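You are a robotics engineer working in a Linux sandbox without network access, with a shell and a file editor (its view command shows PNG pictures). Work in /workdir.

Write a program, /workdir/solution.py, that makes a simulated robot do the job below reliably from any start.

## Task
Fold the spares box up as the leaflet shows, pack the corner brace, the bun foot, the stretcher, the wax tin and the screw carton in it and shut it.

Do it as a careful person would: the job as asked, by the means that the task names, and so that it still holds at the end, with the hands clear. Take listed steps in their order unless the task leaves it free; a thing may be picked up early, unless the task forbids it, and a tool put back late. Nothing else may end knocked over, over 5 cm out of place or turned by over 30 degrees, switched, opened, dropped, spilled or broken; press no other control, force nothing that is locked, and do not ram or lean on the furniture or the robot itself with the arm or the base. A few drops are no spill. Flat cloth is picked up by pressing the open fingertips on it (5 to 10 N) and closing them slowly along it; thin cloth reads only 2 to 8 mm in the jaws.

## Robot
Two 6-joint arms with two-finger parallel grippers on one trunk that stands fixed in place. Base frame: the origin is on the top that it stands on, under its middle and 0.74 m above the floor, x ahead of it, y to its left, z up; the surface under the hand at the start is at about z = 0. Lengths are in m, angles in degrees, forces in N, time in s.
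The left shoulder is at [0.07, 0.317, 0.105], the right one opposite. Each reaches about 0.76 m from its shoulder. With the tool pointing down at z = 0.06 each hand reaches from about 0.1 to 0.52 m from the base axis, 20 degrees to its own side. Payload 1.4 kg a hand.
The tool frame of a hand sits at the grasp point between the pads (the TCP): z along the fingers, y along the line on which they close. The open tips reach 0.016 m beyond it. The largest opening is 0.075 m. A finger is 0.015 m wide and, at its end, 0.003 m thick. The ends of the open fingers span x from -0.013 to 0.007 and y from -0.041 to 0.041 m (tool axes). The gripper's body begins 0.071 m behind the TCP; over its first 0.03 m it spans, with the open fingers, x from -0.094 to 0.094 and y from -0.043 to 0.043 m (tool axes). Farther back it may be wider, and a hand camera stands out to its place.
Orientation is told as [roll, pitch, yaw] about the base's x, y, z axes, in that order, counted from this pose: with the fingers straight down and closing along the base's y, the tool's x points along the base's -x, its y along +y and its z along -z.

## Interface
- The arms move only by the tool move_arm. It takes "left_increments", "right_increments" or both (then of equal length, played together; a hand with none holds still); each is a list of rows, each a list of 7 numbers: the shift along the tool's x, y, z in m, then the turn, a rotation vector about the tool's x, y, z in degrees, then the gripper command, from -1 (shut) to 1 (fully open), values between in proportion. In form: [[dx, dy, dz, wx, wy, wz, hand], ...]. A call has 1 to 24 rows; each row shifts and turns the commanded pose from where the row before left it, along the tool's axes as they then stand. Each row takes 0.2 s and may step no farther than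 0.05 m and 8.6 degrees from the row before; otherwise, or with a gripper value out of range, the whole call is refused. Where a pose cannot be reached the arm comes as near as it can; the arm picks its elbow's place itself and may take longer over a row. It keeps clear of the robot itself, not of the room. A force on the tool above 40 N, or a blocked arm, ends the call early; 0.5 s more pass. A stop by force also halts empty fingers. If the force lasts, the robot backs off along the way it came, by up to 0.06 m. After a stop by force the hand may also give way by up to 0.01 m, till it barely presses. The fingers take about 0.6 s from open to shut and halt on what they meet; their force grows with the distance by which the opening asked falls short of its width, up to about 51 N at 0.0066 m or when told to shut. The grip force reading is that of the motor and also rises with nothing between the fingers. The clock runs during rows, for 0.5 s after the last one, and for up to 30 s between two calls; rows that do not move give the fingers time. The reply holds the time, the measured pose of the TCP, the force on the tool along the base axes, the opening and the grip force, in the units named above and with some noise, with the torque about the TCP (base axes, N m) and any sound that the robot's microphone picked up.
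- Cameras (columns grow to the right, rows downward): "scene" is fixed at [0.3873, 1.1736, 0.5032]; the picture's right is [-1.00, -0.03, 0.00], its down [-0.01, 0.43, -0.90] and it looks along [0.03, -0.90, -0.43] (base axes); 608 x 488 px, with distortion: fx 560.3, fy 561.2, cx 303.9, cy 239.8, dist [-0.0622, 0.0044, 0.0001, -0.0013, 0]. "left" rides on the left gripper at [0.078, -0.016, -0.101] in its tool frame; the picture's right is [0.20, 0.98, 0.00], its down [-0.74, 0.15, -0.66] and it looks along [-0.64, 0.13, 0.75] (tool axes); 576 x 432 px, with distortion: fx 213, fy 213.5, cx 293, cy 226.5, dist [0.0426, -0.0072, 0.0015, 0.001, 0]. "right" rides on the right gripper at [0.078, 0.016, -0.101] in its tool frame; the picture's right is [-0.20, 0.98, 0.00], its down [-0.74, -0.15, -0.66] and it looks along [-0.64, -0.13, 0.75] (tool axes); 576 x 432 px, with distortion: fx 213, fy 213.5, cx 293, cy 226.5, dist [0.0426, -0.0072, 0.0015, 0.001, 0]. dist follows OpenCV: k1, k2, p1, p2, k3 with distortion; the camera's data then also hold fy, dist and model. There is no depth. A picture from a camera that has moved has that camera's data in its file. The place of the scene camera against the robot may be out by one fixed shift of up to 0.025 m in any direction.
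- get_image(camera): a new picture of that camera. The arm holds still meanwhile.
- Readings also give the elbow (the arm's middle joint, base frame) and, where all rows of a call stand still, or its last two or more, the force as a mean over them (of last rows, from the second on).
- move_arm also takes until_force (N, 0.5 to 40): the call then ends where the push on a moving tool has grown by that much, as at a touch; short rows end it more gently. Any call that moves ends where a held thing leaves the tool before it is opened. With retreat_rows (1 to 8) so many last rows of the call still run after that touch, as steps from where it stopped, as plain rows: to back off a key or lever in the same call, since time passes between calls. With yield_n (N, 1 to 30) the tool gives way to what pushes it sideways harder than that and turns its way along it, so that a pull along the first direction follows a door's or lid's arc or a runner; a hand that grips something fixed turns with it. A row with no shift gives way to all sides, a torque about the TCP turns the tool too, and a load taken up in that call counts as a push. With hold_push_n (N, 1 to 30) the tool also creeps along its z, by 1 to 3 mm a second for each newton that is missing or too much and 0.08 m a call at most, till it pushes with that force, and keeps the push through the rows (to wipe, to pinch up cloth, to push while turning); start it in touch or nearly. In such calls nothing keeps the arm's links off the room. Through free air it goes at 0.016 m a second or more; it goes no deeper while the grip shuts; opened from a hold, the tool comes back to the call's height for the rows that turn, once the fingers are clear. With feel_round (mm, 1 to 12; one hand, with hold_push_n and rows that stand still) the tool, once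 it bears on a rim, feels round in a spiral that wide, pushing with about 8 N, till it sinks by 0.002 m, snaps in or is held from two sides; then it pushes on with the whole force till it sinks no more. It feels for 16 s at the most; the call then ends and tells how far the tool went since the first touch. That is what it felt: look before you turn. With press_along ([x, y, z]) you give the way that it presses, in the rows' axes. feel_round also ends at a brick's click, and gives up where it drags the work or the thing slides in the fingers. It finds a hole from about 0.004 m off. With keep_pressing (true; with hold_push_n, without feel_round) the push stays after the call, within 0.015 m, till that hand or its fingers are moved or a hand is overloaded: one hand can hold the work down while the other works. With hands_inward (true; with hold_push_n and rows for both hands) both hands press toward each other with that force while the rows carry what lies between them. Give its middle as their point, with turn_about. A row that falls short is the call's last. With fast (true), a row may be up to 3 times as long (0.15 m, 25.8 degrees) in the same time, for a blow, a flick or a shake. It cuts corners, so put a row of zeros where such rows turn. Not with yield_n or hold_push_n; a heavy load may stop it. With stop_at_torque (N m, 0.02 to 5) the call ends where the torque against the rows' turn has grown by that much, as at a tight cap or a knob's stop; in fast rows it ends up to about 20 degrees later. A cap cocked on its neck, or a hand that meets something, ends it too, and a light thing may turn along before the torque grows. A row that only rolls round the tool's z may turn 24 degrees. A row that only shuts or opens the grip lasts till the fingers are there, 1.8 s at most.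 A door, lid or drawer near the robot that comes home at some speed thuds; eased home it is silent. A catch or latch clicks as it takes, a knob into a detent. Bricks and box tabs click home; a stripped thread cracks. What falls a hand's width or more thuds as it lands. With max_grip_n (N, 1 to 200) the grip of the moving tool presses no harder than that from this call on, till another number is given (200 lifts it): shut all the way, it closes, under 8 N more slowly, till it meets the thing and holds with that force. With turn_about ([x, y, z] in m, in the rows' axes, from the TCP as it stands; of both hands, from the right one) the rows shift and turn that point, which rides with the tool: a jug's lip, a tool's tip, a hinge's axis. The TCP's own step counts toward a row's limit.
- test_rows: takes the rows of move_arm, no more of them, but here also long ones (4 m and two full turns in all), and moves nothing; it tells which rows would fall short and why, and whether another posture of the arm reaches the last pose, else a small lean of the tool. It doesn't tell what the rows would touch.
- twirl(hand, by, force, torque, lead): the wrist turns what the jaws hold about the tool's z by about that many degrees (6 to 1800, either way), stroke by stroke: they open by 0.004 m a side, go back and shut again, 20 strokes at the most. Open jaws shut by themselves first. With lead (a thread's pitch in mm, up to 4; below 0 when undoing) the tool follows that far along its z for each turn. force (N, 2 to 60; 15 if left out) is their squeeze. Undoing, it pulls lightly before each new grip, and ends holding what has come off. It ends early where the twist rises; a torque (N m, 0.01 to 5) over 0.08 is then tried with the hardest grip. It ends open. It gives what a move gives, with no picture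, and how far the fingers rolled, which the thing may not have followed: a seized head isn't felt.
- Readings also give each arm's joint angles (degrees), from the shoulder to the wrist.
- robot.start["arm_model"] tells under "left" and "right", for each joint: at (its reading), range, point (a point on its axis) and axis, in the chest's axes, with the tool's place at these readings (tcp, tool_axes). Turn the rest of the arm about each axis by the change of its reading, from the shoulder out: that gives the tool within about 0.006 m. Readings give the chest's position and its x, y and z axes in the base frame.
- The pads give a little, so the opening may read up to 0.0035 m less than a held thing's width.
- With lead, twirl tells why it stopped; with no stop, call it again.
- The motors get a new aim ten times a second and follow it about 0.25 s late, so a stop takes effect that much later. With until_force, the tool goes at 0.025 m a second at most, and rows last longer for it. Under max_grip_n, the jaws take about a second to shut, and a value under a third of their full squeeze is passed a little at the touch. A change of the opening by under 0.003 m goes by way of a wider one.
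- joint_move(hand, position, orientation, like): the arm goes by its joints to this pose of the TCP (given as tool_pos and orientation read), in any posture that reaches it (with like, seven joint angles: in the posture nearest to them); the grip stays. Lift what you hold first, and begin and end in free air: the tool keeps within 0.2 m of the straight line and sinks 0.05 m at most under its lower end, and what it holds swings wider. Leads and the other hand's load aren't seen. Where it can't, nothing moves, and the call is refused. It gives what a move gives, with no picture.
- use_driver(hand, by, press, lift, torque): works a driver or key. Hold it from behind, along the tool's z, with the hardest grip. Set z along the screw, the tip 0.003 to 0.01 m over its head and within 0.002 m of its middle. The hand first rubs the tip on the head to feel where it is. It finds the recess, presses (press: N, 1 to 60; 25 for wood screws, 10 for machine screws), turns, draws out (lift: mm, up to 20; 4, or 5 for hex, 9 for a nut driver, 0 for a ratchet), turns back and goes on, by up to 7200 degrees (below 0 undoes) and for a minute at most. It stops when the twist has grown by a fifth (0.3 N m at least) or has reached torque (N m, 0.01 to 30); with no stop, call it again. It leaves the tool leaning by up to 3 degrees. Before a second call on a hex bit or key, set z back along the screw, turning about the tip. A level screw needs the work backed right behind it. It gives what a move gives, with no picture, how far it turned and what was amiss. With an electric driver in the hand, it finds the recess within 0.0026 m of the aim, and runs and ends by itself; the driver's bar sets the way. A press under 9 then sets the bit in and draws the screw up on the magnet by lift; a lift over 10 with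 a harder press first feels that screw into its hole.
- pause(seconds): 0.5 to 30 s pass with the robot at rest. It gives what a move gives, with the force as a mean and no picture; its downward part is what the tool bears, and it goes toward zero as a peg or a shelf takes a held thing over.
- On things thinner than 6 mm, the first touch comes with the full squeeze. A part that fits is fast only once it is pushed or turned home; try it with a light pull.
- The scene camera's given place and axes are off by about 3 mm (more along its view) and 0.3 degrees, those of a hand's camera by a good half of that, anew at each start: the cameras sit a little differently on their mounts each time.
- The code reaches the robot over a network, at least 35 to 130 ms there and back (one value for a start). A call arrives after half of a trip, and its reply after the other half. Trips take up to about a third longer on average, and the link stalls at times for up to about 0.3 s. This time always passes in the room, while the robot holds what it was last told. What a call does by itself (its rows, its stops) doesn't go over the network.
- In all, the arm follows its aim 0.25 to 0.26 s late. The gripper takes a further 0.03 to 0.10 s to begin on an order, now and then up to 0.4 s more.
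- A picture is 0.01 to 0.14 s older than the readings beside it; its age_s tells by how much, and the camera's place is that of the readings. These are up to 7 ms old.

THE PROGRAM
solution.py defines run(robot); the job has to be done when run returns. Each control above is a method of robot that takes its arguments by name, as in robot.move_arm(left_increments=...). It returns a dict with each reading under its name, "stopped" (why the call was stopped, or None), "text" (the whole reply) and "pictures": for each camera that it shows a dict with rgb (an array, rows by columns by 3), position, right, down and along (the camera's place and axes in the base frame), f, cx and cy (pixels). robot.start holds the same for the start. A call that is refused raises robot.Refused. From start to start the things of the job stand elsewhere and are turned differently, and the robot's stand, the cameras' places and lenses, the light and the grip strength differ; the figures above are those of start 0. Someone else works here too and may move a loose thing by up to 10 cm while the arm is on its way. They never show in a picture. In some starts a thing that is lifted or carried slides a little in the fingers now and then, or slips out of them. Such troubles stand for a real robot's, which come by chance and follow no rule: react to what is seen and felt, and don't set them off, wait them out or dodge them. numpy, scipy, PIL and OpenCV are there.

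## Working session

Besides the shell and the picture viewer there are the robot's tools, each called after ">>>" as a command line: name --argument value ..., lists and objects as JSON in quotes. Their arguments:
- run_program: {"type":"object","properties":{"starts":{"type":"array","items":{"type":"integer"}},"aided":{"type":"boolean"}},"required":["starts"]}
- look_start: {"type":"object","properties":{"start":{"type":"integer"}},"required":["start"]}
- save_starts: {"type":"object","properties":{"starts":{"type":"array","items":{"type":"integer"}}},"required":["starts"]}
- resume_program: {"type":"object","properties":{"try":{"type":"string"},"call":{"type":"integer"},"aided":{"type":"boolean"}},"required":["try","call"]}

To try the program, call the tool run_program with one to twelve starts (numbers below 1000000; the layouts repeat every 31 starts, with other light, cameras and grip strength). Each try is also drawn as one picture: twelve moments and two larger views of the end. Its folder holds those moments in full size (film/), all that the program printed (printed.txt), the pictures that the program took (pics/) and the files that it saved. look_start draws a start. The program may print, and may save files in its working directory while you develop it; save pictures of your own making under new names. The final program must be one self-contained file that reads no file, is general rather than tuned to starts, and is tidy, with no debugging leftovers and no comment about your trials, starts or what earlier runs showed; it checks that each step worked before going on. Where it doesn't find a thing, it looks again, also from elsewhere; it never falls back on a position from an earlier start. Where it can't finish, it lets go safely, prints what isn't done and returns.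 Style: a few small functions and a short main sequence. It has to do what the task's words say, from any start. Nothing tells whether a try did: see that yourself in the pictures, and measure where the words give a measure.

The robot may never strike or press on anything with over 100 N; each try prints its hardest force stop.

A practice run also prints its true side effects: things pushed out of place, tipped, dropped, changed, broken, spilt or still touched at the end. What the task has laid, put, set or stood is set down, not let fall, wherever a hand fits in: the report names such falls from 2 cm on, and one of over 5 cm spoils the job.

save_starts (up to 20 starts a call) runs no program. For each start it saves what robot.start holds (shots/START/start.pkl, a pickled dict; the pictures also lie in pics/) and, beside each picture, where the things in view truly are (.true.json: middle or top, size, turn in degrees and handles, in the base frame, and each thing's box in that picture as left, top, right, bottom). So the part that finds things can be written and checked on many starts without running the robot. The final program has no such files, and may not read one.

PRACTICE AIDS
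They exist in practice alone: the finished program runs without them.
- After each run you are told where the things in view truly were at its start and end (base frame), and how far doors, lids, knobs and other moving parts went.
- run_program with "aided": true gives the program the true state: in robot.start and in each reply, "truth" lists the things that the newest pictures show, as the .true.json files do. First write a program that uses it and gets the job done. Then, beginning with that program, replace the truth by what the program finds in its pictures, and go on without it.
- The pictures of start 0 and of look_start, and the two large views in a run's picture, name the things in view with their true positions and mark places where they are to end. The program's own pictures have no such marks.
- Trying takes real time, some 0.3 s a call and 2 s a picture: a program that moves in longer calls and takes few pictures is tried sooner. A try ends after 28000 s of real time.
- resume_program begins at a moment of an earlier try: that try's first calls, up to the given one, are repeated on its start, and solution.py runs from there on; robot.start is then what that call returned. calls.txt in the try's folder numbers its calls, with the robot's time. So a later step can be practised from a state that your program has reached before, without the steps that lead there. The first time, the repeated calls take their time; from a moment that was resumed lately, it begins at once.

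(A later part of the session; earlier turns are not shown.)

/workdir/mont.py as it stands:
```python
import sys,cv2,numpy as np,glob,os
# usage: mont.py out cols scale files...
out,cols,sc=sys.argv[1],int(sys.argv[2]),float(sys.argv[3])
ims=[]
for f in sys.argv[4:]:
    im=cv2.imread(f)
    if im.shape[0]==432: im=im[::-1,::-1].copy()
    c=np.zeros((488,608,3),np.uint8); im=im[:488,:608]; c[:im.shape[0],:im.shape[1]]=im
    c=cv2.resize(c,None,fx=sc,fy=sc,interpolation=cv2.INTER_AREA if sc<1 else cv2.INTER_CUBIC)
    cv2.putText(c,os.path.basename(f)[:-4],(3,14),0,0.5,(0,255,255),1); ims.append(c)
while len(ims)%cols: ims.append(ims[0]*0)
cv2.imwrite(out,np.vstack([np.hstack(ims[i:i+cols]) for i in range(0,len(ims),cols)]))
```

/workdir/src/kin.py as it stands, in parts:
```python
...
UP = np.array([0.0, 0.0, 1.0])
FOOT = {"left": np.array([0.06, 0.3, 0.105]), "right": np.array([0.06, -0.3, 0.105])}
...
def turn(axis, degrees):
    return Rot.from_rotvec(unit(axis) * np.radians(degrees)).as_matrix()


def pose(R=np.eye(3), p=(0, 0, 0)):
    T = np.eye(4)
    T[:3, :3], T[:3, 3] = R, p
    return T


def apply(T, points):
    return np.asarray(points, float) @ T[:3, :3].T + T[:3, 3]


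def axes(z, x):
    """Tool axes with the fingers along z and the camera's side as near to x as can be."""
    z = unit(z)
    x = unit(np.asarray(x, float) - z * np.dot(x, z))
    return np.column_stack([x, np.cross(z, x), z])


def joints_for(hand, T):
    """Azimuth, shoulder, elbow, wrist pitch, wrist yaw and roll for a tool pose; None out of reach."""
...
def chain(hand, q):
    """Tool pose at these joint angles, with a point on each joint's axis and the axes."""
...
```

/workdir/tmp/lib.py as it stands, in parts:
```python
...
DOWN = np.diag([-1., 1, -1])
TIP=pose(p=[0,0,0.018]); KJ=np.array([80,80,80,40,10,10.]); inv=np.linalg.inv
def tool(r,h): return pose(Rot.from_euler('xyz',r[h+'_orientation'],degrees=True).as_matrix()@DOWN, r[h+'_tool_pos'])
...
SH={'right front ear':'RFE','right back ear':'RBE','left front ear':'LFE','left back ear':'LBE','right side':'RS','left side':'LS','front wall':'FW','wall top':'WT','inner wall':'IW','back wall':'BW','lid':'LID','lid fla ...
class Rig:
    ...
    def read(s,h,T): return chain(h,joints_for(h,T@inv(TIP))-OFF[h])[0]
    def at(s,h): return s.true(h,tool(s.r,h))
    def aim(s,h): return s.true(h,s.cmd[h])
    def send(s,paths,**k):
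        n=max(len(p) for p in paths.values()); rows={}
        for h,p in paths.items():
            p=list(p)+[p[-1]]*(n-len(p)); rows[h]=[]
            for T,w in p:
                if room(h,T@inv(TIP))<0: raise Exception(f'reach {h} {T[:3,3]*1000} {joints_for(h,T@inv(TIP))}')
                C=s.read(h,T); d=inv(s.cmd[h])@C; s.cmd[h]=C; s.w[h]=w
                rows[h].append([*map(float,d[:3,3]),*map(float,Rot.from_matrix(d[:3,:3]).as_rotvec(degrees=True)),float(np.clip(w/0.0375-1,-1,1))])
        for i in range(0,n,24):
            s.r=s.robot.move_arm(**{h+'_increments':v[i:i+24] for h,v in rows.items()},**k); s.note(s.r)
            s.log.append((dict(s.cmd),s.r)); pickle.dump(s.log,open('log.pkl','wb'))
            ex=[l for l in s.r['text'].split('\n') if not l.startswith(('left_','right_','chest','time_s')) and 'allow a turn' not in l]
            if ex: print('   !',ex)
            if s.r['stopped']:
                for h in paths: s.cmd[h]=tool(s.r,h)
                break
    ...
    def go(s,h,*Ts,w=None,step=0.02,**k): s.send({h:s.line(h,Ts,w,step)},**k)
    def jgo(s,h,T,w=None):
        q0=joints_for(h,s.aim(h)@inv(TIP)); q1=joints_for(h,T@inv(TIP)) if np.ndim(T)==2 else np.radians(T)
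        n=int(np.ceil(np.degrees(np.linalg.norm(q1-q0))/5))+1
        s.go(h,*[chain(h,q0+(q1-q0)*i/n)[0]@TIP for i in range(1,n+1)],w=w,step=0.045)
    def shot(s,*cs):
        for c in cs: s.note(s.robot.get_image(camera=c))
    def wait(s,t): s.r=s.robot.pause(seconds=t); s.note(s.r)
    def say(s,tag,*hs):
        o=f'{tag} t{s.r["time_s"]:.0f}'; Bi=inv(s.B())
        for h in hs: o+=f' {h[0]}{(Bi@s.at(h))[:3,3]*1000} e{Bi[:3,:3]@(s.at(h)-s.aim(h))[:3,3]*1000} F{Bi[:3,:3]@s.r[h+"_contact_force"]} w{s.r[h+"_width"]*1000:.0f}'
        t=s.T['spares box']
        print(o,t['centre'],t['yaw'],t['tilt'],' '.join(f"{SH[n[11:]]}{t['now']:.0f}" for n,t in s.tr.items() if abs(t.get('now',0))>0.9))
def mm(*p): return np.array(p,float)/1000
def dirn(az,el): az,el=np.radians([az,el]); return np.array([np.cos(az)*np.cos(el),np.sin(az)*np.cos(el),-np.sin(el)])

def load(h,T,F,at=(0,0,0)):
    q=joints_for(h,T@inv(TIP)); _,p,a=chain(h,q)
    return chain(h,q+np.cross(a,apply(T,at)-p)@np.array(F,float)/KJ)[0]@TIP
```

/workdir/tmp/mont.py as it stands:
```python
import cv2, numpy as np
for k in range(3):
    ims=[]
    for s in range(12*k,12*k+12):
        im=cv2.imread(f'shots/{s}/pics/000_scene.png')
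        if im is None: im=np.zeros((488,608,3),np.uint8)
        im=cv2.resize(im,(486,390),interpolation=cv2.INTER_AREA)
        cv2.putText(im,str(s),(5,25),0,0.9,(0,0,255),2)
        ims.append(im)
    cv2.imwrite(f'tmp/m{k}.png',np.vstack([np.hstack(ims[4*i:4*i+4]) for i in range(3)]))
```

```bash
cd /workdir; cat > tmp/exp3.py <<'E'
def run(robot):
    g=Rig(robot); B=g.B(); L,R='left','right'
    P=lambda p,Rm,F=(0,0,0),h=L:load(h,B@pose(Rm,mm(*p)),B[:3,:3]@F)
    g.jgo(R,[25,-15,85,70,0,0]); g.jgo(R,[65,-5,85,70,0,0])
    S=axes([0.4,0,-1],[0,-1,0])
    g.jgo(L,P([-165,70,60],S),w=0)
    H=axes(dirn(110,50),[0,0,-1])
    g.jgo(R,P([0,-110,60],H,h=R),w=0.075); g.go(R,P([0,-110,6],H,h=R),P([0,-110,6],H,[0,0,-15],h=R)); g.say('hold',R)
    B=g.B()
    g.go(L,P([-162,70,10],S),P([-162,0,0],S,[0,0,-1.5])); g.say('beside',L); g.shot('right','scene')
    for f in [0,3,6]:
        g.go(L,P([-155,0,0],S,[f,0,-1.5])); g.say(f'f{f}',L)
    for a in [0,5,10,15,20,30,45,60]:
        c,s=np.cos(np.radians(a)),np.sin(np.radians(a))
        g.go(L,P([-103.5-51.5*c,0,51.5*s],S,[6*c,0,-6*s*0.5]),step=0.004); g.say(f'a{a}',L)
    g.shot('right','left','scene')
E
cat > tmp/fake.py <<'E'
exec(open('solution.py').read())
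import json,os,io,contextlib
class Fake:
    def __init__(s):
        s.start=pickle.load(open('runs/005_start0/log.pkl','rb'))[0]; s.T={h:tool(s.start,h) for h in FOOT}; s.r=dict(s.start); s.r['text']='time_s'; del s.r['pictures']
    def move_arm(s,**k):
        for h in FOOT:
            for r in k.get(h+'_increments',[]): s.T[h]=s.T[h]@pose(Rot.from_rotvec(r[3:6],degrees=True).as_matrix(),r[:3])
            s.r[h+'_tool_pos']=s.T[h][:3,3]; s.r[h+'_orientation']=Rot.from_matrix(s.T[h][:3,:3]@DOWN).as_euler('xyz',degrees=True)
        return dict(s.r)
    def pause(s,**k): return s.r
    def get_image(s,camera): return {}
f=Fake(); os.chdir('tmp')
with contextlib.redirect_stdout(io.StringIO()): run(f)
print('dry run ok')
E
cat src/kin.py src/cam.py tmp/lib.py tmp/exp3.py > solution.py; python3 tmp/fake.py 2>&1 | tail -3
```

```text
dry run ok
```

>>> run_program --starts '[0]' --aided true

```text
start 0: the program ran to its end; ended at 26 s after 22 calls; force stops 0; side effects: spares back is still touched; picture: runs/009_start0/film.png
truly, at the start (base frame, m): spares box middle [0.322, 0.347, 0.002], turned 147.0 degrees; corner brace middle [0.435, 0.632, 0.016], turned -178.0 degrees; spares box inside top [0.321, 0.346, 0.003], turned 147.0 degrees; bun foot middle [0.523, 0.565, 0.014], turned -6.0 degrees; stretcher middle [0.657, 0.497, 0.011], turned -155.0 degrees; wax tin middle [0.284, -0.018, 0.011], turned -149.0 degrees; screw carton middle [0.14, -0.204, 0.013], turned -78.0 degrees; spares box right front ear middle [0.275, 0.509, 0.002], turned to -0.0 degrees (shut 90.0, open 0.0); spares box right side middle [0.215, 0.417, 0.002], turned to 0.0 degrees (shut 90.0, open 0.0); spares box right back ear middle [0.156, 0.325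, 0.002], turned to 0.0 degrees (shut 90.0, open 0.0); tape measure middle [0.198, -0.071, 0.019], turned -49.0 degrees; spares box front wall middle [0.382, 0.439, 0.002], turned to -0.0 degrees (shut 90.0, open 0.0); spares box wall top middle [0.397, 0.463, 0.002], turned to -0.0 degrees (shut 90.0, open 0.0); spares box inner wall middle [0.413, 0.487, 0.002], turned to -0.0 degrees (shut 90.0, open 0.0); spares box back wall middle [0.262, 0.255, 0.002], turned to -0.0 degrees (shut 90.0, open 0.0); spares box right lid wing middle [0.105, 0.229, 0.002], turned to 0.0 degrees (shut 90.0, open 0.0)
truly, at the end (base frame, m): spares box middle [0.323, 0.348, 0.002], turned 146.0 degrees; corner brace middle [0.435, 0.632, 0.016], turned -178.0 degrees; spares box inside top [0.322, 0.346, 0.003], turned 146.0 degrees; bun foot middle [0.523, 0.565, 0.014], turned -6.0 degrees; stretcher middle [0.657, 0.497, 0.011], turned -155.0 degrees; wax tin middle [0.284, -0.018, 0.011], turned -149.0 degrees; screw carton middle [0.14, -0.204, 0.013], turned -78.0 degrees; spares box back wall middle [0.262, 0.256, 0.002], turned to -0.0 degrees (shut 90.0, open 0.0); spares box right side middle [0.217, 0.418, 0.002], turned to 0.0 degrees (shut 90.0, open 0.0); spares box lid middle [0.205, 0.169, 0.002], turned to 0.2 degrees (shut 90.0, open 0.0); spares box right back ear middle [0.157, 0.327, 0.002], turned to 0.0 degrees (shut 90.0, open 0.0); spares box left back ear middle [0.369, 0.187, 0.002], turned to 0.0 degrees (shut 90.0, open 0.0); spares box right front ear middle [0.278, 0.51, 0.002], turned to 0.0 degrees (shut 90.0, open 0.0); spares box left lid wing middle [0.3, 0.102, 0.002], turned to 0.0 degrees (shut 90.0, open 0.0); spares box right lid wing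 middle [0.106, 0.231, 0.002], turned to 0.0 degrees (shut 90.0, open 0.0); spares box left side middle [0.429, 0.278, 0.002], turned to 0.0 degrees (shut 90.0, open 0.0)
truly, parts that move: spares box right front ear turns from 90 (shut) to 0 (open) degrees: -0 at the start, -0 to -0 on the way, 0 at the end; spares box right side turns from 90 (shut) to 0 (open) degrees: 0 at the start, 0 to 0 on the way, 0 at the end; spares box right back ear turns from 90 (shut) to 0 (open) degrees: 0 at the start, 0 to 0 on the way, 0 at the end; spares box front wall turns from 90 (shut) to 0 (open) degrees: -0 at the start, -0 to -0 on the way, -0 at the end; spares box wall top turns from 90 (shut) to 0 (open) degrees: -0 at the start, -0 to -0 on the way, -0 at the end; spares box inner wall turns from 90 (shut) to 0 (open) degrees: -0 at the start, -0 to -0 on the way, -0 at the end; spares box back wall turns from 90 (shut) to 0 (open) degrees: -0 at the start, -0 to -0 on the way, -0 at the end; spares box right lid wing turns from 90 (shut) to 0 (open) degrees: 0 at the start, 0 to 0 on the way, 0 at the end
hold t14 r[   1.5 -112.4    6.4] e[-11.1  45.4  88.5] F[ 1.1 -7.  18.5] w75 [0.322, 0.347, 0.002] 147.0 0 
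beside t16 l[-161.8   -0.1   -1.5] e[1.2 1.8 0.2] F[-0.6 -1.6  0.6] w0 [0.322, 0.348, 0.002] 147.0 0 
f0 t17 l[-157.6   -0.8   -1.6] e[-1.6  1.2  0. ] F[-0.8 -0.   2.2] w0 [0.322, 0.348, 0.002] 147.0 0 
f3 t17 l[-151.6   -1.7   -0.5] e[-6.3  0.6 -2.1] F[-2.9  0.   0.2] w0 [0.322, 0.348, 0.002] 147.0 0 
f6 t18 l[-140.3   -3.4    4.7] e[-4.7  2.1 -0.8] F[-1.5  0.6  0.8] w0 [0.323, 0.348, 0.002] 146.0 0 
a0 t19 l[-135.4   -3.8    6.5] e[-1.3  0.5 -0.8] F[-1.2  1.7  0.3] w0 [0.323, 0.348, 0.002] 146.0 0 
a5 t20 l[-134.8   -6.3    9.9] e[-0.5 -1.8 -1.6] F[-0.1 -0.2  0.1] w0 [0.323, 0.348, 0.002] 146.0 0 
a10 t21 l[-134.9   -6.1   13.5] e[-0.7 -1.4 -2.1] F[-1.1 -0.  -0.3] w0 [0.323, 0.348, 0.002] 146.0 0 
a15 t22 l[-133.4   -6.4   18.4] e[ 0.5 -1.6 -1.1] F[ 0.2 -2.1  0.1] w0 [0.323, 0.348, 0.002] 146.0 0 
a20 t23 l[-133.3   -5.4   22.5] e[ 0.  -0.4 -0.8] F[ 0.5  0.5 -0.8] w0 [0.323, 0.348, 0.002] 146.0 0 
a30 t24 l[-131.8   -6.    29.3] e[-0.1 -0.7 -1. ] F[ 0.2  2.4 -0.1] w0 [0.323, 0.348, 0.002] 146.0 0 
a45 t25 l[-126.9   -6.3   37.1] e[ 0.8 -0.8 -1.9] F[ 0.5 -0.  -1. ] w0 [0.323, 0.348, 0.002] 146.0 0 
a60 t26 l[-121.4   -6.7   44. ] e[ 0.7 -1.1 -0.9] F[-0.8 -1.  -1.3] w0 [0.323, 0.348, 0.002] 146.0 0
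```

```bash
cd /workdir; cat > last.sh <<'E'
#!/bin/bash
# last.sh N cols scale : montage of the last N pictures of the newest run
d=$(ls -d runs/* | tail -1); python3 mont.py tmp/a.png ${2:-3} ${3:-0.8} $(ls $d/pics/*.png | tail -$1)
E
chmod +x last.sh; ./last.sh 5
```

```text
(no output)
```

View /workdir/tmp/a.png

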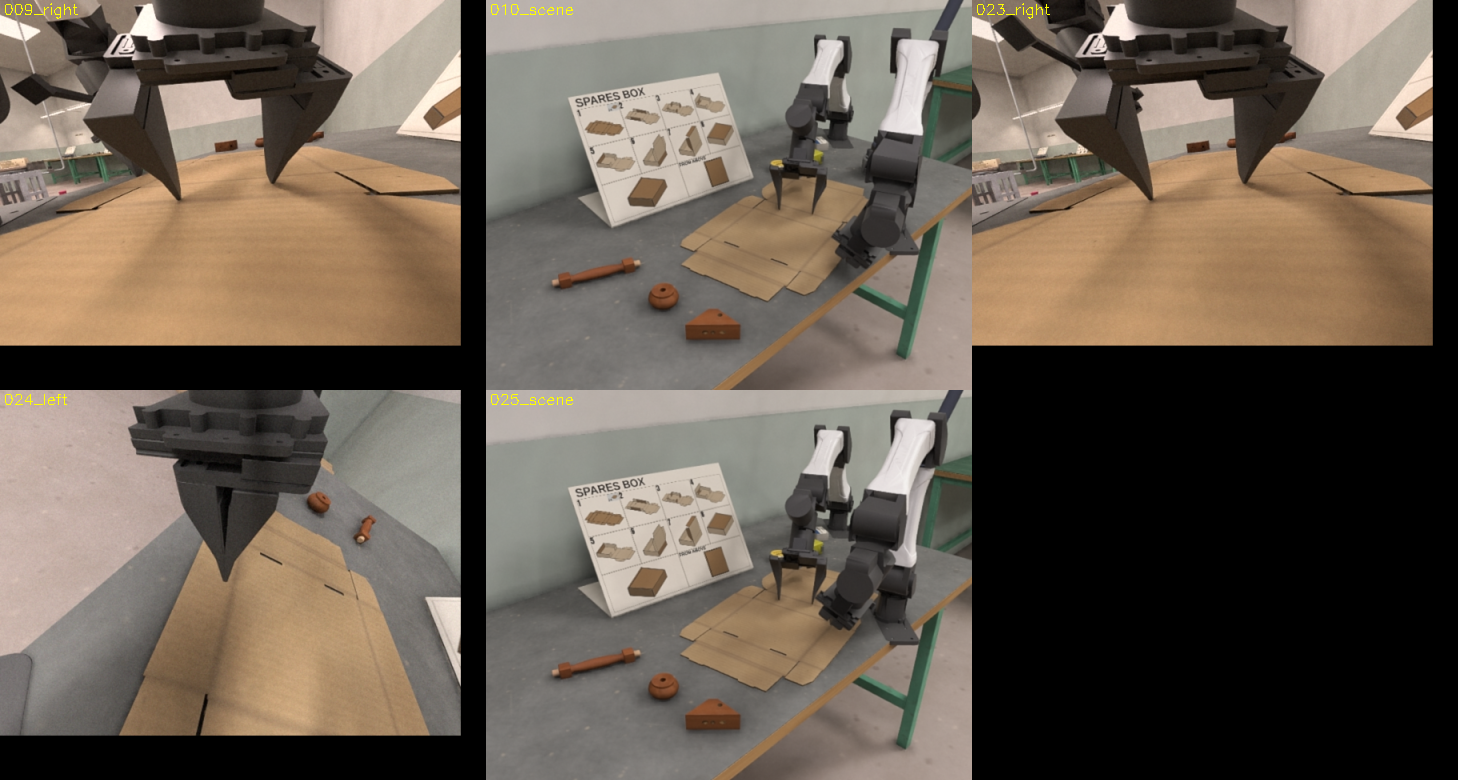

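```bash
cd /workdir; cat > tmp/k.py <<'E'
exec(open('src/kin.py').read()+open('tmp/lib.py').read())
import glob
np.set_printoptions(precision=2)
for h in FOOT:
  D=[];Tq=[]
  for f in glob.glob('runs/00[89]_*/log.pkl')+glob.glob('runs/01*/log.pkl'):
    for cmd,r in pickle.load(open(f,'rb')):
        T=tool(r,h); q=joints_for(h,T); _,p,a=chain(h,q)
        D.append(q-joints_for(h,cmd[h])); Tq.append(np.cross(a,T[:3,3]-p)@r[h+'_contact_force']+a@r[h+'_torque'])
  D=np.array(D);Tq=np.array(Tq)
  print(h,(D*Tq).sum(0)/(D*D).sum(0),[round(np.corrcoef(D[:,i],Tq[:,i])[0,1],2) for i in range(6)],np.degrees(abs(D)).max(0),np.degrees(np.median(abs(D),0)))
E
python3 tmp/k.py
```

```text
left [35.47 85.99 66.45 17.08 13.48  6.34] [np.float64(0.85), np.float64(0.8), np.float64(0.82), np.float64(0.65), np.float64(0.68), np.float64(0.57)] [0.93 0.83 1.24 1.59 1.61 0.8 ] [0.16 0.17 0.46 0.23 0.21 0.2 ]
right [-6.4  78.02 77.48 10.97  2.8  18.41] [np.float64(-0.03), np.float64(1.0), np.float64(0.99), np.float64(0.89), np.float64(0.27), np.float64(0.4)] [0.36 6.61 3.43 3.28 0.76 0.27] [0.06 0.09 0.07 0.03 0.06 0.05]
```

```bash
cd /workdir; sed -i 's/KJ=np.array(\[80,80,80,40,10,10.\])/KJ=np.array([80,80,80,10,10,10.])/' tmp/lib.py; cat > tmp/exp3.py <<'E'
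def run(robot):
    g=Rig(robot); B=g.B(); L,R='left','right'
    P=lambda p,Rm,F=(0,0,0),h=L:load(h,B@pose(Rm,mm(*p)),B[:3,:3]@F)
    g.jgo(R,[25,-15,85,70,0,0]); g.jgo(R,[65,-5,85,70,0,0])
    H=axes(dirn(110,50),[0,0,-1])
    g.jgo(R,P([0,-110,60],H,h=R),w=0.075); g.go(R,P([0,-110,6],H,h=R),P([0,-110,6],H,[0,0,-15],h=R)); g.say('hold',R)
    g.shot('right')
    ang=lambda: g.tr.get('spares box right side',{}).get('now')
    for name,S,w,dy in [('t20',axes([0.36,0,-1],[0,-1,0]),0,0),('t45',axes([1,0,-1],[0,-1,0]),0,0),('t0',axes([0,0,-1],[0,-1,0]),0,0),('x30',axes([0.5,0.4,-1],[-1,-.8,0]),0,0),('corner',axes([0.5,0.5,-1],[0,-1,0]),0,0)]:
        B=g.B(); Bi=inv(B)
        g.jgo(L,P([-165,50,40],S),w=w)
        g.go(L,P([-162,50,0],S,[0,0,-2])); o=name
        def rep(t):
            p=(Bi@g.at(L))[:3,3]*1000; F=Bi[:3,:3]@g.r['left_contact_force']
            return f' |{t} {p[0]:.1f},{p[2]:.1f} F{F[0]:.0f},{F[2]:.0f} a{ang()}'
        o+=rep('')
        for f in [1,3]:
            g.go(L,P([-155,50,-1],S,[f,0,-2])); o+=rep(f)
        for fx,fz in [(4,-2),(6,-2),(6,0),(6,1),(6,2),(6,2),(6,3),(6,3)]:
            p=(Bi@g.at(L))[:3,3]*1000
            if p[0]>-143 and (ang() or 0)<5: break
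            g.go(L,P([p[0],50,p[2]],S,[fx,0,fz])); o+=rep(f'{fx}/{fz}')
        print(o); g.say('',R)
        g.go(L,P([-165,50,40],S))
        if (ang() or 0)>5: break
    g.shot('right')
E
cat src/kin.py src/cam.py tmp/lib.py tmp/exp3.py > solution.py; python3 tmp/fake.py 2>&1 | tail -3
```

```text
dry run ok
```

>>> run_program --starts '[0]' --aided true

```text
start 0: the program ran to its end; ended at 63 s after 52 calls; force stops 1, the hardest at 40 N; side effects: spares back is still touched; spares lid is still touched; picture: runs/010_start0/film.png
truly, at the start (base frame, m): spares box middle [0.322, 0.347, 0.002], turned 147.0 degrees; corner brace middle [0.435, 0.632, 0.016], turned -178.0 degrees; spares box inside top [0.321, 0.346, 0.003], turned 147.0 degrees; bun foot middle [0.523, 0.565, 0.014], turned -6.0 degrees; stretcher middle [0.657, 0.497, 0.011], turned -155.0 degrees; wax tin middle [0.284, -0.018, 0.011], turned -149.0 degrees; screw carton middle [0.14, -0.204, 0.013], turned -78.0 degrees; spares box right front ear middle [0.275, 0.509, 0.002], turned to -0.0 degrees (shut 90.0, open 0.0); spares box right side middle [0.215, 0.417, 0.002], turned to 0.0 degrees (shut 90.0, open 0.0); spares box right back ear middle [0.156, 0.325, 0.002], turned to 0.0 degrees (shut 90.0, open 0.0); tape measure middle [0.198, -0.071, 0.019], turned -49.0 degrees; spares box front wall middle [0.382, 0.439, 0.002], turned to -0.0 degrees (shut 90.0, open 0.0); spares box wall top middle [0.397, 0.463, 0.002], turned to -0.0 degrees (shut 90.0, open 0.0); spares box inner wall middle [0.413, 0.487, 0.002], turned to -0.0 degrees (shut 90.0, open 0.0); spares box back wall middle [0.262, 0.255, 0.002], turned to -0.0 degrees (shut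 90.0, open 0.0); spares box right lid wing middle [0.105, 0.229, 0.002], turned to 0.0 degrees (shut 90.0, open 0.0)
truly, at the end (base frame, m): spares box middle [0.353, 0.321, 0.002], turned 136.0 degrees; corner brace middle [0.435, 0.632, 0.016], turned -178.0 degrees; spares box inside top [0.352, 0.319, 0.003], turned 136.0 degrees; bun foot middle [0.523, 0.565, 0.014], turned -6.0 degrees; stretcher middle [0.657, 0.497, 0.011], turned -155.0 degrees; wax tin middle [0.284, -0.018, 0.011], turned -149.0 degrees; screw carton middle [0.14, -0.204, 0.013], turned -78.0 degrees; spares box back wall middle [0.277, 0.242, 0.002], turned to -0.0 degrees (shut 90.0, open 0.0); spares box right side middle [0.262, 0.409, 0.002], turned to 0.0 degrees (shut 90.0, open 0.0); spares box lid middle [0.204, 0.167, 0.002], turned to 0.0 degrees (shut 90.0, open 0.0); spares box right front ear middle [0.339, 0.488, 0.002], turned to 0.1 degrees (shut 90.0, open 0.0); spares box left back ear middle [0.369, 0.154, 0.002], turned to 1.1 degrees (shut 90.0, open 0.0); spares box right back ear middle [0.186, 0.331, 0.002], turned to 1.2 degrees (shut 90.0, open 0.0); spares box left lid wing middle [0.286, 0.083, 0.002], turned to 0.1 degrees (shut 90.0, open 0.0); spares box right lid wing middle [0.118, 0.246, 0.002], turned to 0.1 degrees (shut 90.0, open 0.0); spares box left side middle [0.445, 0.232, 0.002], turned to 0.0 degrees (shut 90.0, open 0.0)
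truly, parts that move: spares box right front ear turns from 90 (shut) to 0 (open) degrees: -0 at the start, -0 to 0.1 on the way, 0.1 at the end; spares box right side turns from 90 (shut) to 0 (open) degrees: 0 at the start, 0 to 2.6 on the way, 0 at the end; spares box right back ear turns from 90 (shut) to 0 (open) degrees: 0 at the start, 0 to 1.2 on the way, 1.2 at the end; spares box front wall turns from 90 (shut) to 0 (open) degrees: -0 at the start, -0.2 to -0 on the way, 0 at the end; spares box wall top turns from 90 (shut) to 0 (open) degrees: -0 at the start, -0 to -0 on the way, -0 at the end; spares box inner wall turns from 90 (shut) to 0 (open) degrees: -0 at the start, -0 to -0 on the way, -0 at the end; spares box back wall turns from 90 (shut) to 0 (open) degrees: -0 at the start, -0 to 1.3 on the way, -0 at the end; spares box right lid wing turns from 90 (shut) to 0 (open) degrees: 0 at the start, 0 to 0.1 on the way, 0.1 at the end
hold t11 r[   2.3 -116.1    4.4] e[-18.   78.5  95.1] F[-0.  -1.8 15.5] w75 [0.322, 0.347, 0.002] 147.0 0 
t20 | -165.1,-1.6 F-1,2 a0.0 |1 -158.5,-1.6 F-3,3 a0.0 |3 -151.7,-1.6 F-4,1 a0.0 |4/-2 -151.2,-1.4 F-5,3 a0.0 |6/-2 -147.7,-1.3 F-5,0 a0.0 |6/0 -145.1,-1.2 F-5,-0 a0.0 |6/1 -143.2,-1.0 F-7,1 a0.2 |6/2 -140.7,0.2 F-5,-1 a0.8
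 t21 r[   1.  -116.6    4.7] e[-18.6  78.7  95.5] F[ 1.  -0.4 14.4] w75 [0.329, 0.344, 0.002] 145.0 0 
t45 | -166.2,0.1 F-2,4 a0.4 |1 -161.2,0.1 F-4,3 a0.4 |3 -151.0,0.2 F-1,0 a0.4 |4/-2 -149.7,0.2 F-5,2 a0.3 |6/-2 -149.2,0.3 F-6,2 a0.3 |6/0 -147.6,1.6 F-3,-0 a1.2 |6/1 -145.9,2.1 F-5,-1 a1.5 |6/2 -142.9,5.8 F-5,-2 a2.4
 t31 r[   0.8 -116.1    4.6] e[-20.6  78.5  95.4] F[ 1.4 -1.1 15.5] w75 [0.333, 0.341, 0.004] 143.0 1 BW1 RS2 LBE1 RBE1
t0 | -161.9,-1.5 F0,-0 a1.1 |1 -153.1,-2.9 F-1,1 a1.1 |3 -152.7,-2.7 F-3,1 a1.1 |4/-2 -152.2,-2.8 F-5,3 a1.1 |6/-2 -151.4,-2.9 F-7,2 a1.1 |6/0 -151.1,-2.8 F-5,0 a1.1 |6/1 -151.1,-2.8 F-5,-0 a1.1 |6/2 -149.4,-2.2 F-5,0 a1.3 |6/2 -147.2,-1.5 F-4,-0 a1.7 |6/3 -144.4,-0.1 F-4,-1 a2.3 |6/3 -141.3,1.1 F-5,-1 a2.6
 t44 r[  -0.7 -115.8    4.6] e[-21.   79.2  95.4] F[ 1.5 -0.6 13.6] w75 [0.34, 0.337, 0.003] 141.0 1 BW1 RS3 LBE1 RBE1
   ! ['stops so far: 1, the hardest at 40 N', 'stopped in row 3 (left hand): the force on the tool passed its limit at 40 N (the readings are from after the stop); the commanded pose is now the measured one']
   ! ['stops so far: 1, the hardest at 40 N']
   ! ['stops so far: 1, the hardest at 40 N']
   ! ['stops so far: 1, the hardest at 40 N']
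   ! ['stops so far: 1, the hardest at 40 N']
x30 | -164.1,1.7 F-0,1 a1.1 |1 -162.7,1.2 F-6,10 a1.1 |3 -153.4,1.3 F-3,10 a1.1 |4/-2 -144.5,2.2 F-1,-0 a-0.0 |6/-2 -124.6,5.0 F0,1 a-0.0
 t54 r[  -6.9 -109.3    9.9] e[-23.5  83.4 100.7] F[0.2 0.7 2. ] w75 [0.347, 0.329, 0.002] 139.0 0 LBE1 RBE1
   ! ['stops so far: 1, the hardest at 40 N']
   ! ['stops so far: 1, the hardest at 40 N']
   ! ['stops so far: 1, the hardest at 40 N']
   ! ['stops so far: 1, the hardest at 40 N']
   ! ['stops so far: 1, the hardest at 40 N']
   ! ['stops so far: 1, the hardest at 40 N']
corner | -163.7,0.8 F-3,10 a-0.0 |1 -158.9,0.9 F-4,6 a-0.0 |3 -150.5,0.8 F-2,2 a0.0 |4/-2 -141.5,1.3 F-1,0 a0.0
 t62 r[ -11.2 -108.1    9.9] e[-27.9  81.9 100.7] F[ 0.9 -0.2  0.6] w75 [0.353, 0.321, 0.002] 136.0 0 LBE1 RBE1
   ! ['stops so far: 1, the hardest at 40 N']
```

```bash
cd /workdir; sed -i "s/'chest','time_s'))/'chest','time_s','stops so'))/" tmp/lib.py; cat > tmp/exp3.py <<'E'
def run(robot):
    g=Rig(robot); B=g.B(); L,R='left','right'
    g.jgo(R,[25,-15,85,70,0,0]); g.jgo(R,[65,25,75,70,0,0]); g.shot('right')
    S=axes([0,0,-1],[0,-1,0])
    def P(uA,zA,phi,w,FA=0,FB=0,Fu=0):
        Rm=turn([0,1,0],-phi)@S
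        T=B@pose(Rm,mm(uA,0,zA)-Rm[:,1]*w/2)
        q=joints_for(L,T@inv(TIP)); _,p,a=chain(L,q)
        tq=np.cross(a,apply(T,[0,w/2,0])-p)@(B[:3,:3]@[Fu,0,-FA])+np.cross(a,apply(T,[0,-w/2,0])-p)@[0,0,-FB]
        return chain(L,q+tq/KJ)[0]@TIP
    def say(t):
        T=inv(g.B())@g.at(L); w=g.r['left_width']
        g.say(f"{t} A{apply(T,[0,w/2,0])[::2]*1000} B{apply(T,[0,-w/2,0])[::2]*1000} w{w*1000:.1f} g{g.r['left_finger_force']} F{inv(B)[:3,:3]@g.r['left_contact_force']}")
    g.jgo(L,P(86,50,-2,.074),w=.074)
    g.go(L,P(86,8,-2,.074)); say('over')
    g.go(L,P(86,1,-2,.074,20,2),step=.005); say('down')
    g.go(L,P(86,1,-2,.068,20,2),w=0,max_grip_n=10); g.wait(1); say('shut')
    for th in [4,8,12,18,24,32,40,50]:
        e=np.array([15.5+51.5*np.cos(np.radians(th)),51.5*np.sin(np.radians(th))-3])
        g.go(L,P(86,1,np.degrees(np.arctan2(e[1],e[0])),np.linalg.norm(e)/1000,20,-1),step=.005); say(f'th{th}')
    g.shot('left','scene')
    g.go(L,g.aim(L),w=.074); say('open'); g.wait(5); say('wait')
E
cat src/kin.py src/cam.py tmp/lib.py tmp/exp3.py > solution.py; python3 tmp/fake.py 2>&1 | tail -3
```

```text
dry run ok
```

>>> run_program --starts '[0]' --aided true

```text
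start 0: the program ran to its end; ended at 34 s after 21 calls; force stops 0; side effects: spares is still touched; picture: runs/011_start0/film.png
truly, at the start (base frame, m): spares box middle [0.322, 0.347, 0.002], turned 147.0 degrees; corner brace middle [0.435, 0.632, 0.016], turned -178.0 degrees; spares box inside top [0.321, 0.346, 0.003], turned 147.0 degrees; bun foot middle [0.523, 0.565, 0.014], turned -6.0 degrees; stretcher middle [0.657, 0.497, 0.011], turned -155.0 degrees; wax tin middle [0.284, -0.018, 0.011], turned -149.0 degrees; screw carton middle [0.14, -0.204, 0.013], turned -78.0 degrees; spares box right front ear middle [0.275, 0.509, 0.002], turned to -0.0 degrees (shut 90.0, open 0.0); spares box right side middle [0.215, 0.417, 0.002], turned to 0.0 degrees (shut 90.0, open 0.0); spares box right back ear middle [0.156, 0.325, 0.002], turned to 0.0 degrees (shut 90.0, open 0.0); tape measure middle [0.198, -0.071, 0.019], turned -49.0 degrees; spares box front wall middle [0.382, 0.439, 0.002], turned to -0.0 degrees (shut 90.0, open 0.0); spares box wall top middle [0.397, 0.463, 0.002], turned to -0.0 degrees (shut 90.0, open 0.0); spares box inner wall middle [0.413, 0.487, 0.002], turned to -0.0 degrees (shut 90.0, open 0.0); spares box back wall middle [0.262, 0.255, 0.002], turned to -0.0 degrees (shut 90.0, open 0.0); spares box right lid wing middle [0.105, 0.229, 0.002], turned to 0.0 degrees (shut 90.0, open 0.0)
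truly, at the end (base frame, m): spares box middle [0.327, 0.345, 0.002], turned 146.0 degrees; corner brace middle [0.435, 0.632, 0.016], turned -178.0 degrees; spares box inside top [0.326, 0.344, 0.003], turned 146.0 degrees; bun foot middle [0.523, 0.565, 0.014], turned -6.0 degrees; stretcher middle [0.657, 0.497, 0.011], turned -155.0 degrees; wax tin middle [0.284, -0.018, 0.011], turned -149.0 degrees; screw carton middle [0.14, -0.204, 0.013], turned -78.0 degrees; spares box left side middle [0.433, 0.274, 0.002], turned to 0.4 degrees (shut 90.0, open 0.0); spares box left back ear middle [0.372, 0.184, 0.002], turned to 0.3 degrees (shut 90.0, open 0.0); spares box left front ear middle [0.494, 0.366, 0.002], turned to 0.2 degrees (shut 90.0, open 0.0); spares box lid flap middle [0.152, 0.084, 0.002], turned to -0.0 degrees (shut 90.0, open 0.0); tape measure middle [0.198, -0.071, 0.019], turned -49.0 degrees; spares box left lid wing middle [0.303, 0.099, 0.002], turned to 0.2 degrees (shut 90.0, open 0.0); spares box back wall middle [0.266, 0.254, 0.002], turned to 0.1 degrees (shut 90.0, open 0.0); spares box front wall middle [0.388, 0.436, 0.002], turned to 0.2 degrees (shut 90.0, open 0.0); spares box lid middle [0.208, 0.167, 0.002], turned to -0.0 degrees (shut 90.0, open 0.0)
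truly, parts that move: spares box right front ear turns from 90 (shut) to 0 (open) degrees: -0 at the start, -0 to -0 on the way, -0 at the end; spares box right side turns from 90 (shut) to 0 (open) degrees: 0 at the start, 0 to 0 on the way, 0 at the end; spares box right back ear turns from 90 (shut) to 0 (open) degrees: 0 at the start, 0 to 0 on the way, 0 at the end; spares box front wall turns from 90 (shut) to 0 (open) degrees: -0 at the start, -0 to 0.2 on the way, 0.2 at the end; spares box wall top turns from 90 (shut) to 0 (open) degrees: -0 at the start, -0 to -0 on the way, 0 at the end; spares box inner wall turns from 90 (shut) to 0 (open) degrees: -0 at the start, -0 to -0 on the way, -0 at the end; spares box back wall turns from 90 (shut) to 0 (open) degrees: -0 at the start, -0 to 0.1 on the way, 0.1 at the end; spares box right lid wing turns from 90 (shut) to 0 (open) degrees: 0 at the start, 0 to 0 on the way, 0 at the end
over A[86.5 10. ] B[161.4   7.5] w75.0 g0.0 F[0.5 0.3 1.3] t13 [0.322, 0.347, 0.002] 147.0 0 
down A[86.6 -2.8] B[161.3  -5.6] w74.8 g0.0 F[ 1.2 -0.2 21.8] t16 [0.322, 0.347, 0.002] 147.0 0 
shut A[86.5 -3. ] B[154.5  -5.7] w68.1 g8.7 F[ 0.9  0.1 20.3] t18 [0.322, 0.347, 0.002] 147.0 0 
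th4 A[86.4 -2.3] B[154.4  -1.9] w68.0 g8.6 F[ 1.4  1.1 17.8] t19 [0.322, 0.347, 0.002] 147.0 0 LS4
th8 A[86.2 -2.4] B[153.9   1.1] w67.8 g7.3 F[ 1.2  0.2 17.5] t20 [0.322, 0.347, 0.002] 147.0 0 LS7
th12 A[86.2 -2.4] B[153.3   5.1] w67.5 g6.5 F[ 2.8  0.5 18.1] t21 [0.322, 0.347, 0.002] 147.0 0 LS12
th18 A[87.8 -2.1] B[136.5   6.3] w49.4 g0.1 F[-0.3  1.8 16.9] t23 [0.323, 0.347, 0.002] 147.0 0 
th24 A[87.5 -2.1] B[119.9   5.5] w33.3 g0.0 F[-1.5  0.5 16.5] t24 [0.325, 0.346, 0.002] 147.0 0 
th32 A[87.9 -1.7] B[101.    2.6] w13.8 g0.0 F[-1.9  2.7 16.3] t25 [0.327, 0.345, 0.002] 146.0 0 
th40 A[86.3 -1.8] B[86.3 -1.8] w0.0 g20.4 F[-0.9  2.1 14.8] t26 [0.33, 0.343, 0.002] 146.0 0 
th50 A[85.7 -1.7] B[85.7 -1.7] w0.0 g20.9 F[ 0.3  1.5 13.3] t27 [0.33, 0.343, 0.002] 146.0 0 
open A[83.9 -1.8] B[140.9  43.3] w72.7 g0.0 F[ 1.8  0.5 15.7] t29 [0.327, 0.345, 0.002] 146.0 0 
wait A[83.9 -1.9] B[140.9  43.2] w72.7 g0.1 F[ 2.9  0.6 17. ] t34 [0.327, 0.345, 0.002] 146.0 0
```

```bash
cd /workdir; cat > tmp/exp3.py <<'E'
def run(robot):
    g=Rig(robot); B=g.B(); L,R='left','right'
    g.jgo(R,[25,-15,85,70,0,0]); g.jgo(R,[65,25,75,70,0,0]); g.shot('right')
    S=axes([0,0,-1],[0,-1,0])
    def P(uA,zA,phi,w,FA=0,FB=0,Fu=0):
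        Rm=turn([0,1,0],-phi)@S
        T=B@pose(Rm,mm(uA,0,zA)-Rm[:,1]*w/2)
        q=joints_for(L,T@inv(TIP)); _,p,a=chain(L,q)
        tq=np.cross(a,apply(T,[0,w/2,0])-p)@(B[:3,:3]@[Fu,0,-FA])+np.cross(a,apply(T,[0,-w/2,0])-p)@[0,0,-FB]
        return chain(L,q+tq/KJ)[0]@TIP
    def say(t):
        T=inv(g.B())@g.at(L); w=g.r['left_width']; Ri=inv(B)[:3,:3]; F=Ri@g.r['left_contact_force']
        M=Ri@g.r['left_torque']+np.cross(apply(T,[0,0,-.018])-apply(T,[0,w/2,0]),F)
        print(f"{t} A{apply(T,[0,w/2,0])[::2]*1000} B{apply(T,[0,-w/2,0])[::2]*1000} w{w*1000:.1f} g{g.r['left_finger_force']} Fz{F[2]:.0f} M{M[1]:.2f}",g.tr.get('spares box left side',{}).get('now'))
    g.jgo(L,P(86,50,-2,.074),w=.074)
    for uA,N,FA in [(86,18,26),(95,18,26)]:
        B=g.B(); w0=(153-uA)/1000
        g.go(L,P(uA,8,-2,w0+.006),w=w0+.006)
        g.go(L,P(uA,-2,-2,w0+.006,FA,3),step=.005); say('down')
        g.go(L,P(uA,-2,-2,w0,FA,3),w=0,max_grip_n=N); say('shut')
        for th in [6,12,16,20,25,30,35,40,50]:
            e=np.array([101.5-uA+51.5*np.cos(np.radians(th)),51.5*np.sin(np.radians(th))-3])
            g.go(L,P(uA,-2,np.degrees(np.arctan2(e[1],e[0])),np.linalg.norm(e)/1000,FA,-1),step=.005); say(f'th{th}')
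            if g.r['left_width']<np.linalg.norm(e)/1000-.006: break
        g.go(L,g.aim(L),w=.074); say('open')
        g.go(L,P(86,50,0,.074)); say('up')
        if th==50: break
    g.wait(5); say('wait')
    g.shot('left','scene')
E
cat src/kin.py src/cam.py tmp/lib.py tmp/exp3.py > solution.py; python3 tmp/fake.py 2>&1 | tail -3
```

```text
dry run ok
```

>>> run_program --starts '[0]' --aided true

```text
start 0: the program ran to its end; ended at 51 s after 29 calls; force stops 0; side effects: none; picture: runs/012_start0/film.png
truly, at the start (base frame, m): spares box middle [0.322, 0.347, 0.002], turned 147.0 degrees; corner brace middle [0.435, 0.632, 0.016], turned -178.0 degrees; spares box inside top [0.321, 0.346, 0.003], turned 147.0 degrees; bun foot middle [0.523, 0.565, 0.014], turned -6.0 degrees; stretcher middle [0.657, 0.497, 0.011], turned -155.0 degrees; wax tin middle [0.284, -0.018, 0.011], turned -149.0 degrees; screw carton middle [0.14, -0.204, 0.013], turned -78.0 degrees; spares box right front ear middle [0.275, 0.509, 0.002], turned to -0.0 degrees (shut 90.0, open 0.0); spares box right side middle [0.215, 0.417, 0.002], turned to 0.0 degrees (shut 90.0, open 0.0); spares box right back ear middle [0.156, 0.325, 0.002], turned to 0.0 degrees (shut 90.0, open 0.0); tape measure middle [0.198, -0.071, 0.019], turned -49.0 degrees; spares box front wall middle [0.382, 0.439, 0.002], turned to -0.0 degrees (shut 90.0, open 0.0); spares box wall top middle [0.397, 0.463, 0.002], turned to -0.0 degrees (shut 90.0, open 0.0); spares box inner wall middle [0.413, 0.487, 0.002], turned to -0.0 degrees (shut 90.0, open 0.0); spares box back wall middle [0.262, 0.255, 0.002], turned to -0.0 degrees (shut 90.0, open 0.0); spares box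 right lid wing middle [0.105, 0.229, 0.002], turned to 0.0 degrees (shut 90.0, open 0.0)
truly, at the end (base frame, m): spares box middle [0.305, 0.352, 0.002], turned 148.0 degrees; corner brace middle [0.435, 0.632, 0.016], turned -178.0 degrees; spares box inside top [0.304, 0.35, 0.003], turned 148.0 degrees; bun foot middle [0.523, 0.565, 0.014], turned -6.0 degrees; stretcher middle [0.657, 0.497, 0.011], turned -155.0 degrees; wax tin middle [0.284, -0.018, 0.011], turned -149.0 degrees; screw carton middle [0.14, -0.204, 0.013], turned -78.0 degrees; spares box left side middle [0.412, 0.285, 0.005], turned to 8.3 degrees (shut 90.0, open 0.0); spares box left back ear middle [0.355, 0.192, 0.005], turned to 0.1 degrees (shut 90.0, open 0.0); spares box left front ear middle [0.47, 0.378, 0.005], turned to 0.0 degrees (shut 90.0, open 0.0); spares box lid flap middle [0.139, 0.085, 0.002], turned to -0.0 degrees (shut 90.0, open 0.0); spares box left lid wing middle [0.289, 0.105, 0.002], turned to 0.0 degrees (shut 90.0, open 0.0); tape measure middle [0.198, -0.071, 0.019], turned -49.0 degrees; spares box lid middle [0.191, 0.17, 0.002], turned to -0.0 degrees (shut 90.0, open 0.0); spares box back wall middle [0.247, 0.258, 0.002], turned to 0.0 degrees (shut 90.0, open 0.0); spares box front wall middle [0.363, 0.445, 0.002], turned to 0.1 degrees (shut 90.0, open 0.0)
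truly, parts that move: spares box right front ear turns from 90 (shut) to 0 (open) degrees: -0 at the start, -0 to -0 on the way, -0 at the end; spares box right side turns from 90 (shut) to 0 (open) degrees: 0 at the start, 0 to 0 on the way, 0 at the end; spares box right back ear turns from 90 (shut) to 0 (open) degrees: 0 at the start, 0 to 0 on the way, 0 at the end; spares box front wall turns from 90 (shut) to 0 (open) degrees: -0 at the start, -0 to 0.1 on the way, 0.1 at the end; spares box wall top turns from 90 (shut) to 0 (open) degrees: -0 at the start, -0 to -0 on the way, -0 at the end; spares box inner wall turns from 90 (shut) to 0 (open) degrees: -0 at the start, -0 to -0 on the way, -0 at the end; spares box back wall turns from 90 (shut) to 0 (open) degrees: -0 at the start, -0 to 0.1 on the way, 0 at the end; spares box right lid wing turns from 90 (shut) to 0 (open) degrees: 0 at the start, 0 to 0 on the way, 0 at the end
down A[84.7 -4. ] B[159.7  -7. ] w75.0 g0.1 Fz29 M-0.18 0.1
shut A[84.5 -4.1] B[153.3  -7. ] w68.9 g14.7 Fz29 M-0.17 0.1
th6 A[86.2 -3. ] B[155.   -0.8] w68.8 g14.7 Fz24 M0.17 5.7
th12 A[85.5 -3. ] B[153.3   4.5] w68.2 g15.5 Fz26 M0.09 12.0
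th16 A[85.  -2.9] B[152.    7.9] w67.9 g15.0 Fz25 M0.16 16.1
th20 A[83.9 -3.9] B[149.8  10.3] w67.4 g15.2 Fz24 M0.25 20.5
th25 A[86.3 -4.1] B[143.1  12. ] w59.1 g0.0 Fz24 M0.05 5.4
th30 A[86.8 -3.2] B[119.1   7.2] w33.9 g0.1 Fz23 M0.07 5.4
open A[84.6 -4. ] B[152.4  23.1] w73.0 g0.0 Fz24 M0.01 5.4
up A[89.  50.3] B[162.9  50.5] w73.9 g0.0 Fz0 M-0.03 5.4
down A[93.5 -4.3] B[157.3  -7.2] w63.9 g0.0 Fz29 M-0.20 5.4
shut A[92.7 -4.4] B[152.9  -7.1] w60.3 g14.6 Fz29 M-0.03 5.7
th6 A[93.4 -3. ] B[153.4  -1. ] w60.1 g14.4 Fz24 M0.10 11.1
th12 A[92.5 -3.2] B[151.6   4. ] w59.6 g15.3 Fz25 M0.18 17.4
th16 A[91.6 -3.7] B[149.9   6.9] w59.3 g15.5 Fz24 M0.21 21.8
th20 A[98.3 -3.1] B[149.5  10.5] w52.9 g8.7 Fz25 M0.21 25.6
th25 A[102.3  -3.8] B[147.3  12. ] w47.7 g15.0 Fz21 M0.35 28.6
open A[101.2  -4.1] B[168.4  23.2] w72.6 g0.1 Fz22 M-0.02 8.3
up A[98.9 50.7] B[172.6  50.7] w73.7 g0.1 Fz-0 M-0.10 8.3
wait A[100.1  51.9] B[173.8  52.1] w73.7 g0.2 Fz1 M-0.04 8.3
```

```bash
cd /workdir; cat > tmp/ops.py <<'E'
FLAPS={'left side':((101.5,0),(1,0),51.5),'right side':((-101.5,20),(-1,0),51.5),'inner wall':((0,135),(0,1),57),'lid flap':((0,-292.3),(0,-1),44),'left lid wing':((97,-225),(1,0),43),'right lid wing':((-97,-225),(-1,0),43)}
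def erect(g,h,name,sgn,over=(30,),N=18,FA=26,d=7,roll=34,keep=False):
    B=g.B(); c,o,Lf=FLAPS[name]; out=np.array([*o,0.]); c=mm(*c,0); al=np.cross(out,UP)
    S=axes([0,0,-1],al*sgn); sA=-np.sign(S[:,1]@out)
    ang=lambda: ' '.join(f"{SH[n[11:]]}{t['now']:.0f}" for n,t in g.tr.items() if abs(t.get('now',0))>0.9 and (n[11:]==name or name=='inner wall' and n[11:] in('wall top','front wall')))
    def P(dA,zA,phi,w,FA=0,FB=0,Fu=0):
        Rm=turn(al,phi)@S; w=w/1000
        T=B@pose(Rm,c-out*dA/1000+UP*zA/1000-sA*Rm[:,1]*w/2)
        q=joints_for(h,T@inv(TIP)); _,p,a=chain(h,q)
        tq=np.cross(a,apply(T,[0,sA*w/2,0])-p)@(B[:3,:3]@(-Fu*out-FA*UP))+np.cross(a,apply(T,[0,-sA*w/2,0])-p)@[0,0,-FB]
        return chain(h,q+tq/KJ)[0]@TIP
    def rep(t):
        T=inv(g.B())@g.at(h); w=g.r[h+'_width']; A=apply(T,[0,sA*w/2,0])-c
        return f" |{t} d{-A@out*1000:.1f} z{A[2]*1000:.1f} phi{np.degrees(np.arcsin(T[:3,2]@out)):.0f} w{w*1000:.0f} g{g.r[h+'_finger_force']:.0f} {ang()}"
    w0=min(Lf+d+8,75)
    g.jgo(h,P(d,75,-2,w0),w=w0/1000); g.go(h,P(d,10,-2,w0))
    g.go(h,P(d,0,-2,w0,3,1),step=.004)
    g.go(h,P(d,-2,-2,w0,FA,3)); s=name+rep('down'); w=Lf+d
    for k in range(6):
        g.go(h,P(d,-2,-2,w,FA,3,3),w=0,max_grip_n=N); s+=rep('shut'); w=g.r[h+'_width']*1000
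        if w<25: break
        g.go(h,*[P(d,-2,f,w,FA,-2,3) for f in np.linspace(3,roll,6)],step=.03); s+=rep('roll')
        if k and g.r[h+'_width']<0.02: break
        g.go(h,P(d,-2,roll,w+6,FA),w=(w+6)/1000)
        g.go(h,*[P(d,-2,f,w+6,FA) for f in np.linspace(roll,-2,6)],P(d,-2,-2,w+6,FA,3),step=.03); s+=rep('back')+'\n'
    g.go(h,P(2,-1,0,3,15),w=0,max_grip_n=200); s+=rep('up')
    def G(th,r=20): return B@pose(turn(al,th)@S,c+mm(0,0,1.5)+turn(al,th)@UP*r/1000)
    g.go(h,P(2,1,0,3,3),w=0.012); g.go(h,G(0)); g.go(h,G(0),w=0); s+=rep('grip')
    if keep: print(s); return G
    for th in over:
        g.go(h,G(0),w=0)
        g.go(h,*[G(f) for f in np.linspace(0,th,7)]); s+='\n'+rep(f'over{th}')
        g.go(h,*[G(f) for f in np.linspace(th,0,7)]); g.go(h,G(0),w=0.04); s+=rep('free')
    g.go(h,G(0,80)); print(s); g.say('end')
E
cat > tmp/exp3.py <<'E'
def run(robot):
    g=Rig(robot); B=g.B(); L,R='left','right'
    g.jgo(R,[25,-15,85,70,0,0]); g.jgo(R,[65,25,75,70,0,0]); g.shot('right')
    erect(g,L,'left side',1,(20,30,40)); g.wait(20); g.say('waited'); g.shot('left','scene')
    erect(g,L,'right side',-1,(35,)); g.shot('left','scene')
E
sed -i "s/s.r\[h+'_tool_pos'\]=/s.r[h+'_width']=0.06; s.r[h+'_tool_pos']=/" tmp/fake.py
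cat src/kin.py src/cam.py tmp/lib.py tmp/ops.py tmp/exp3.py > solution.py; python3 tmp/fake.py 2>&1 | tail -3
```

```text
dry run ok
```

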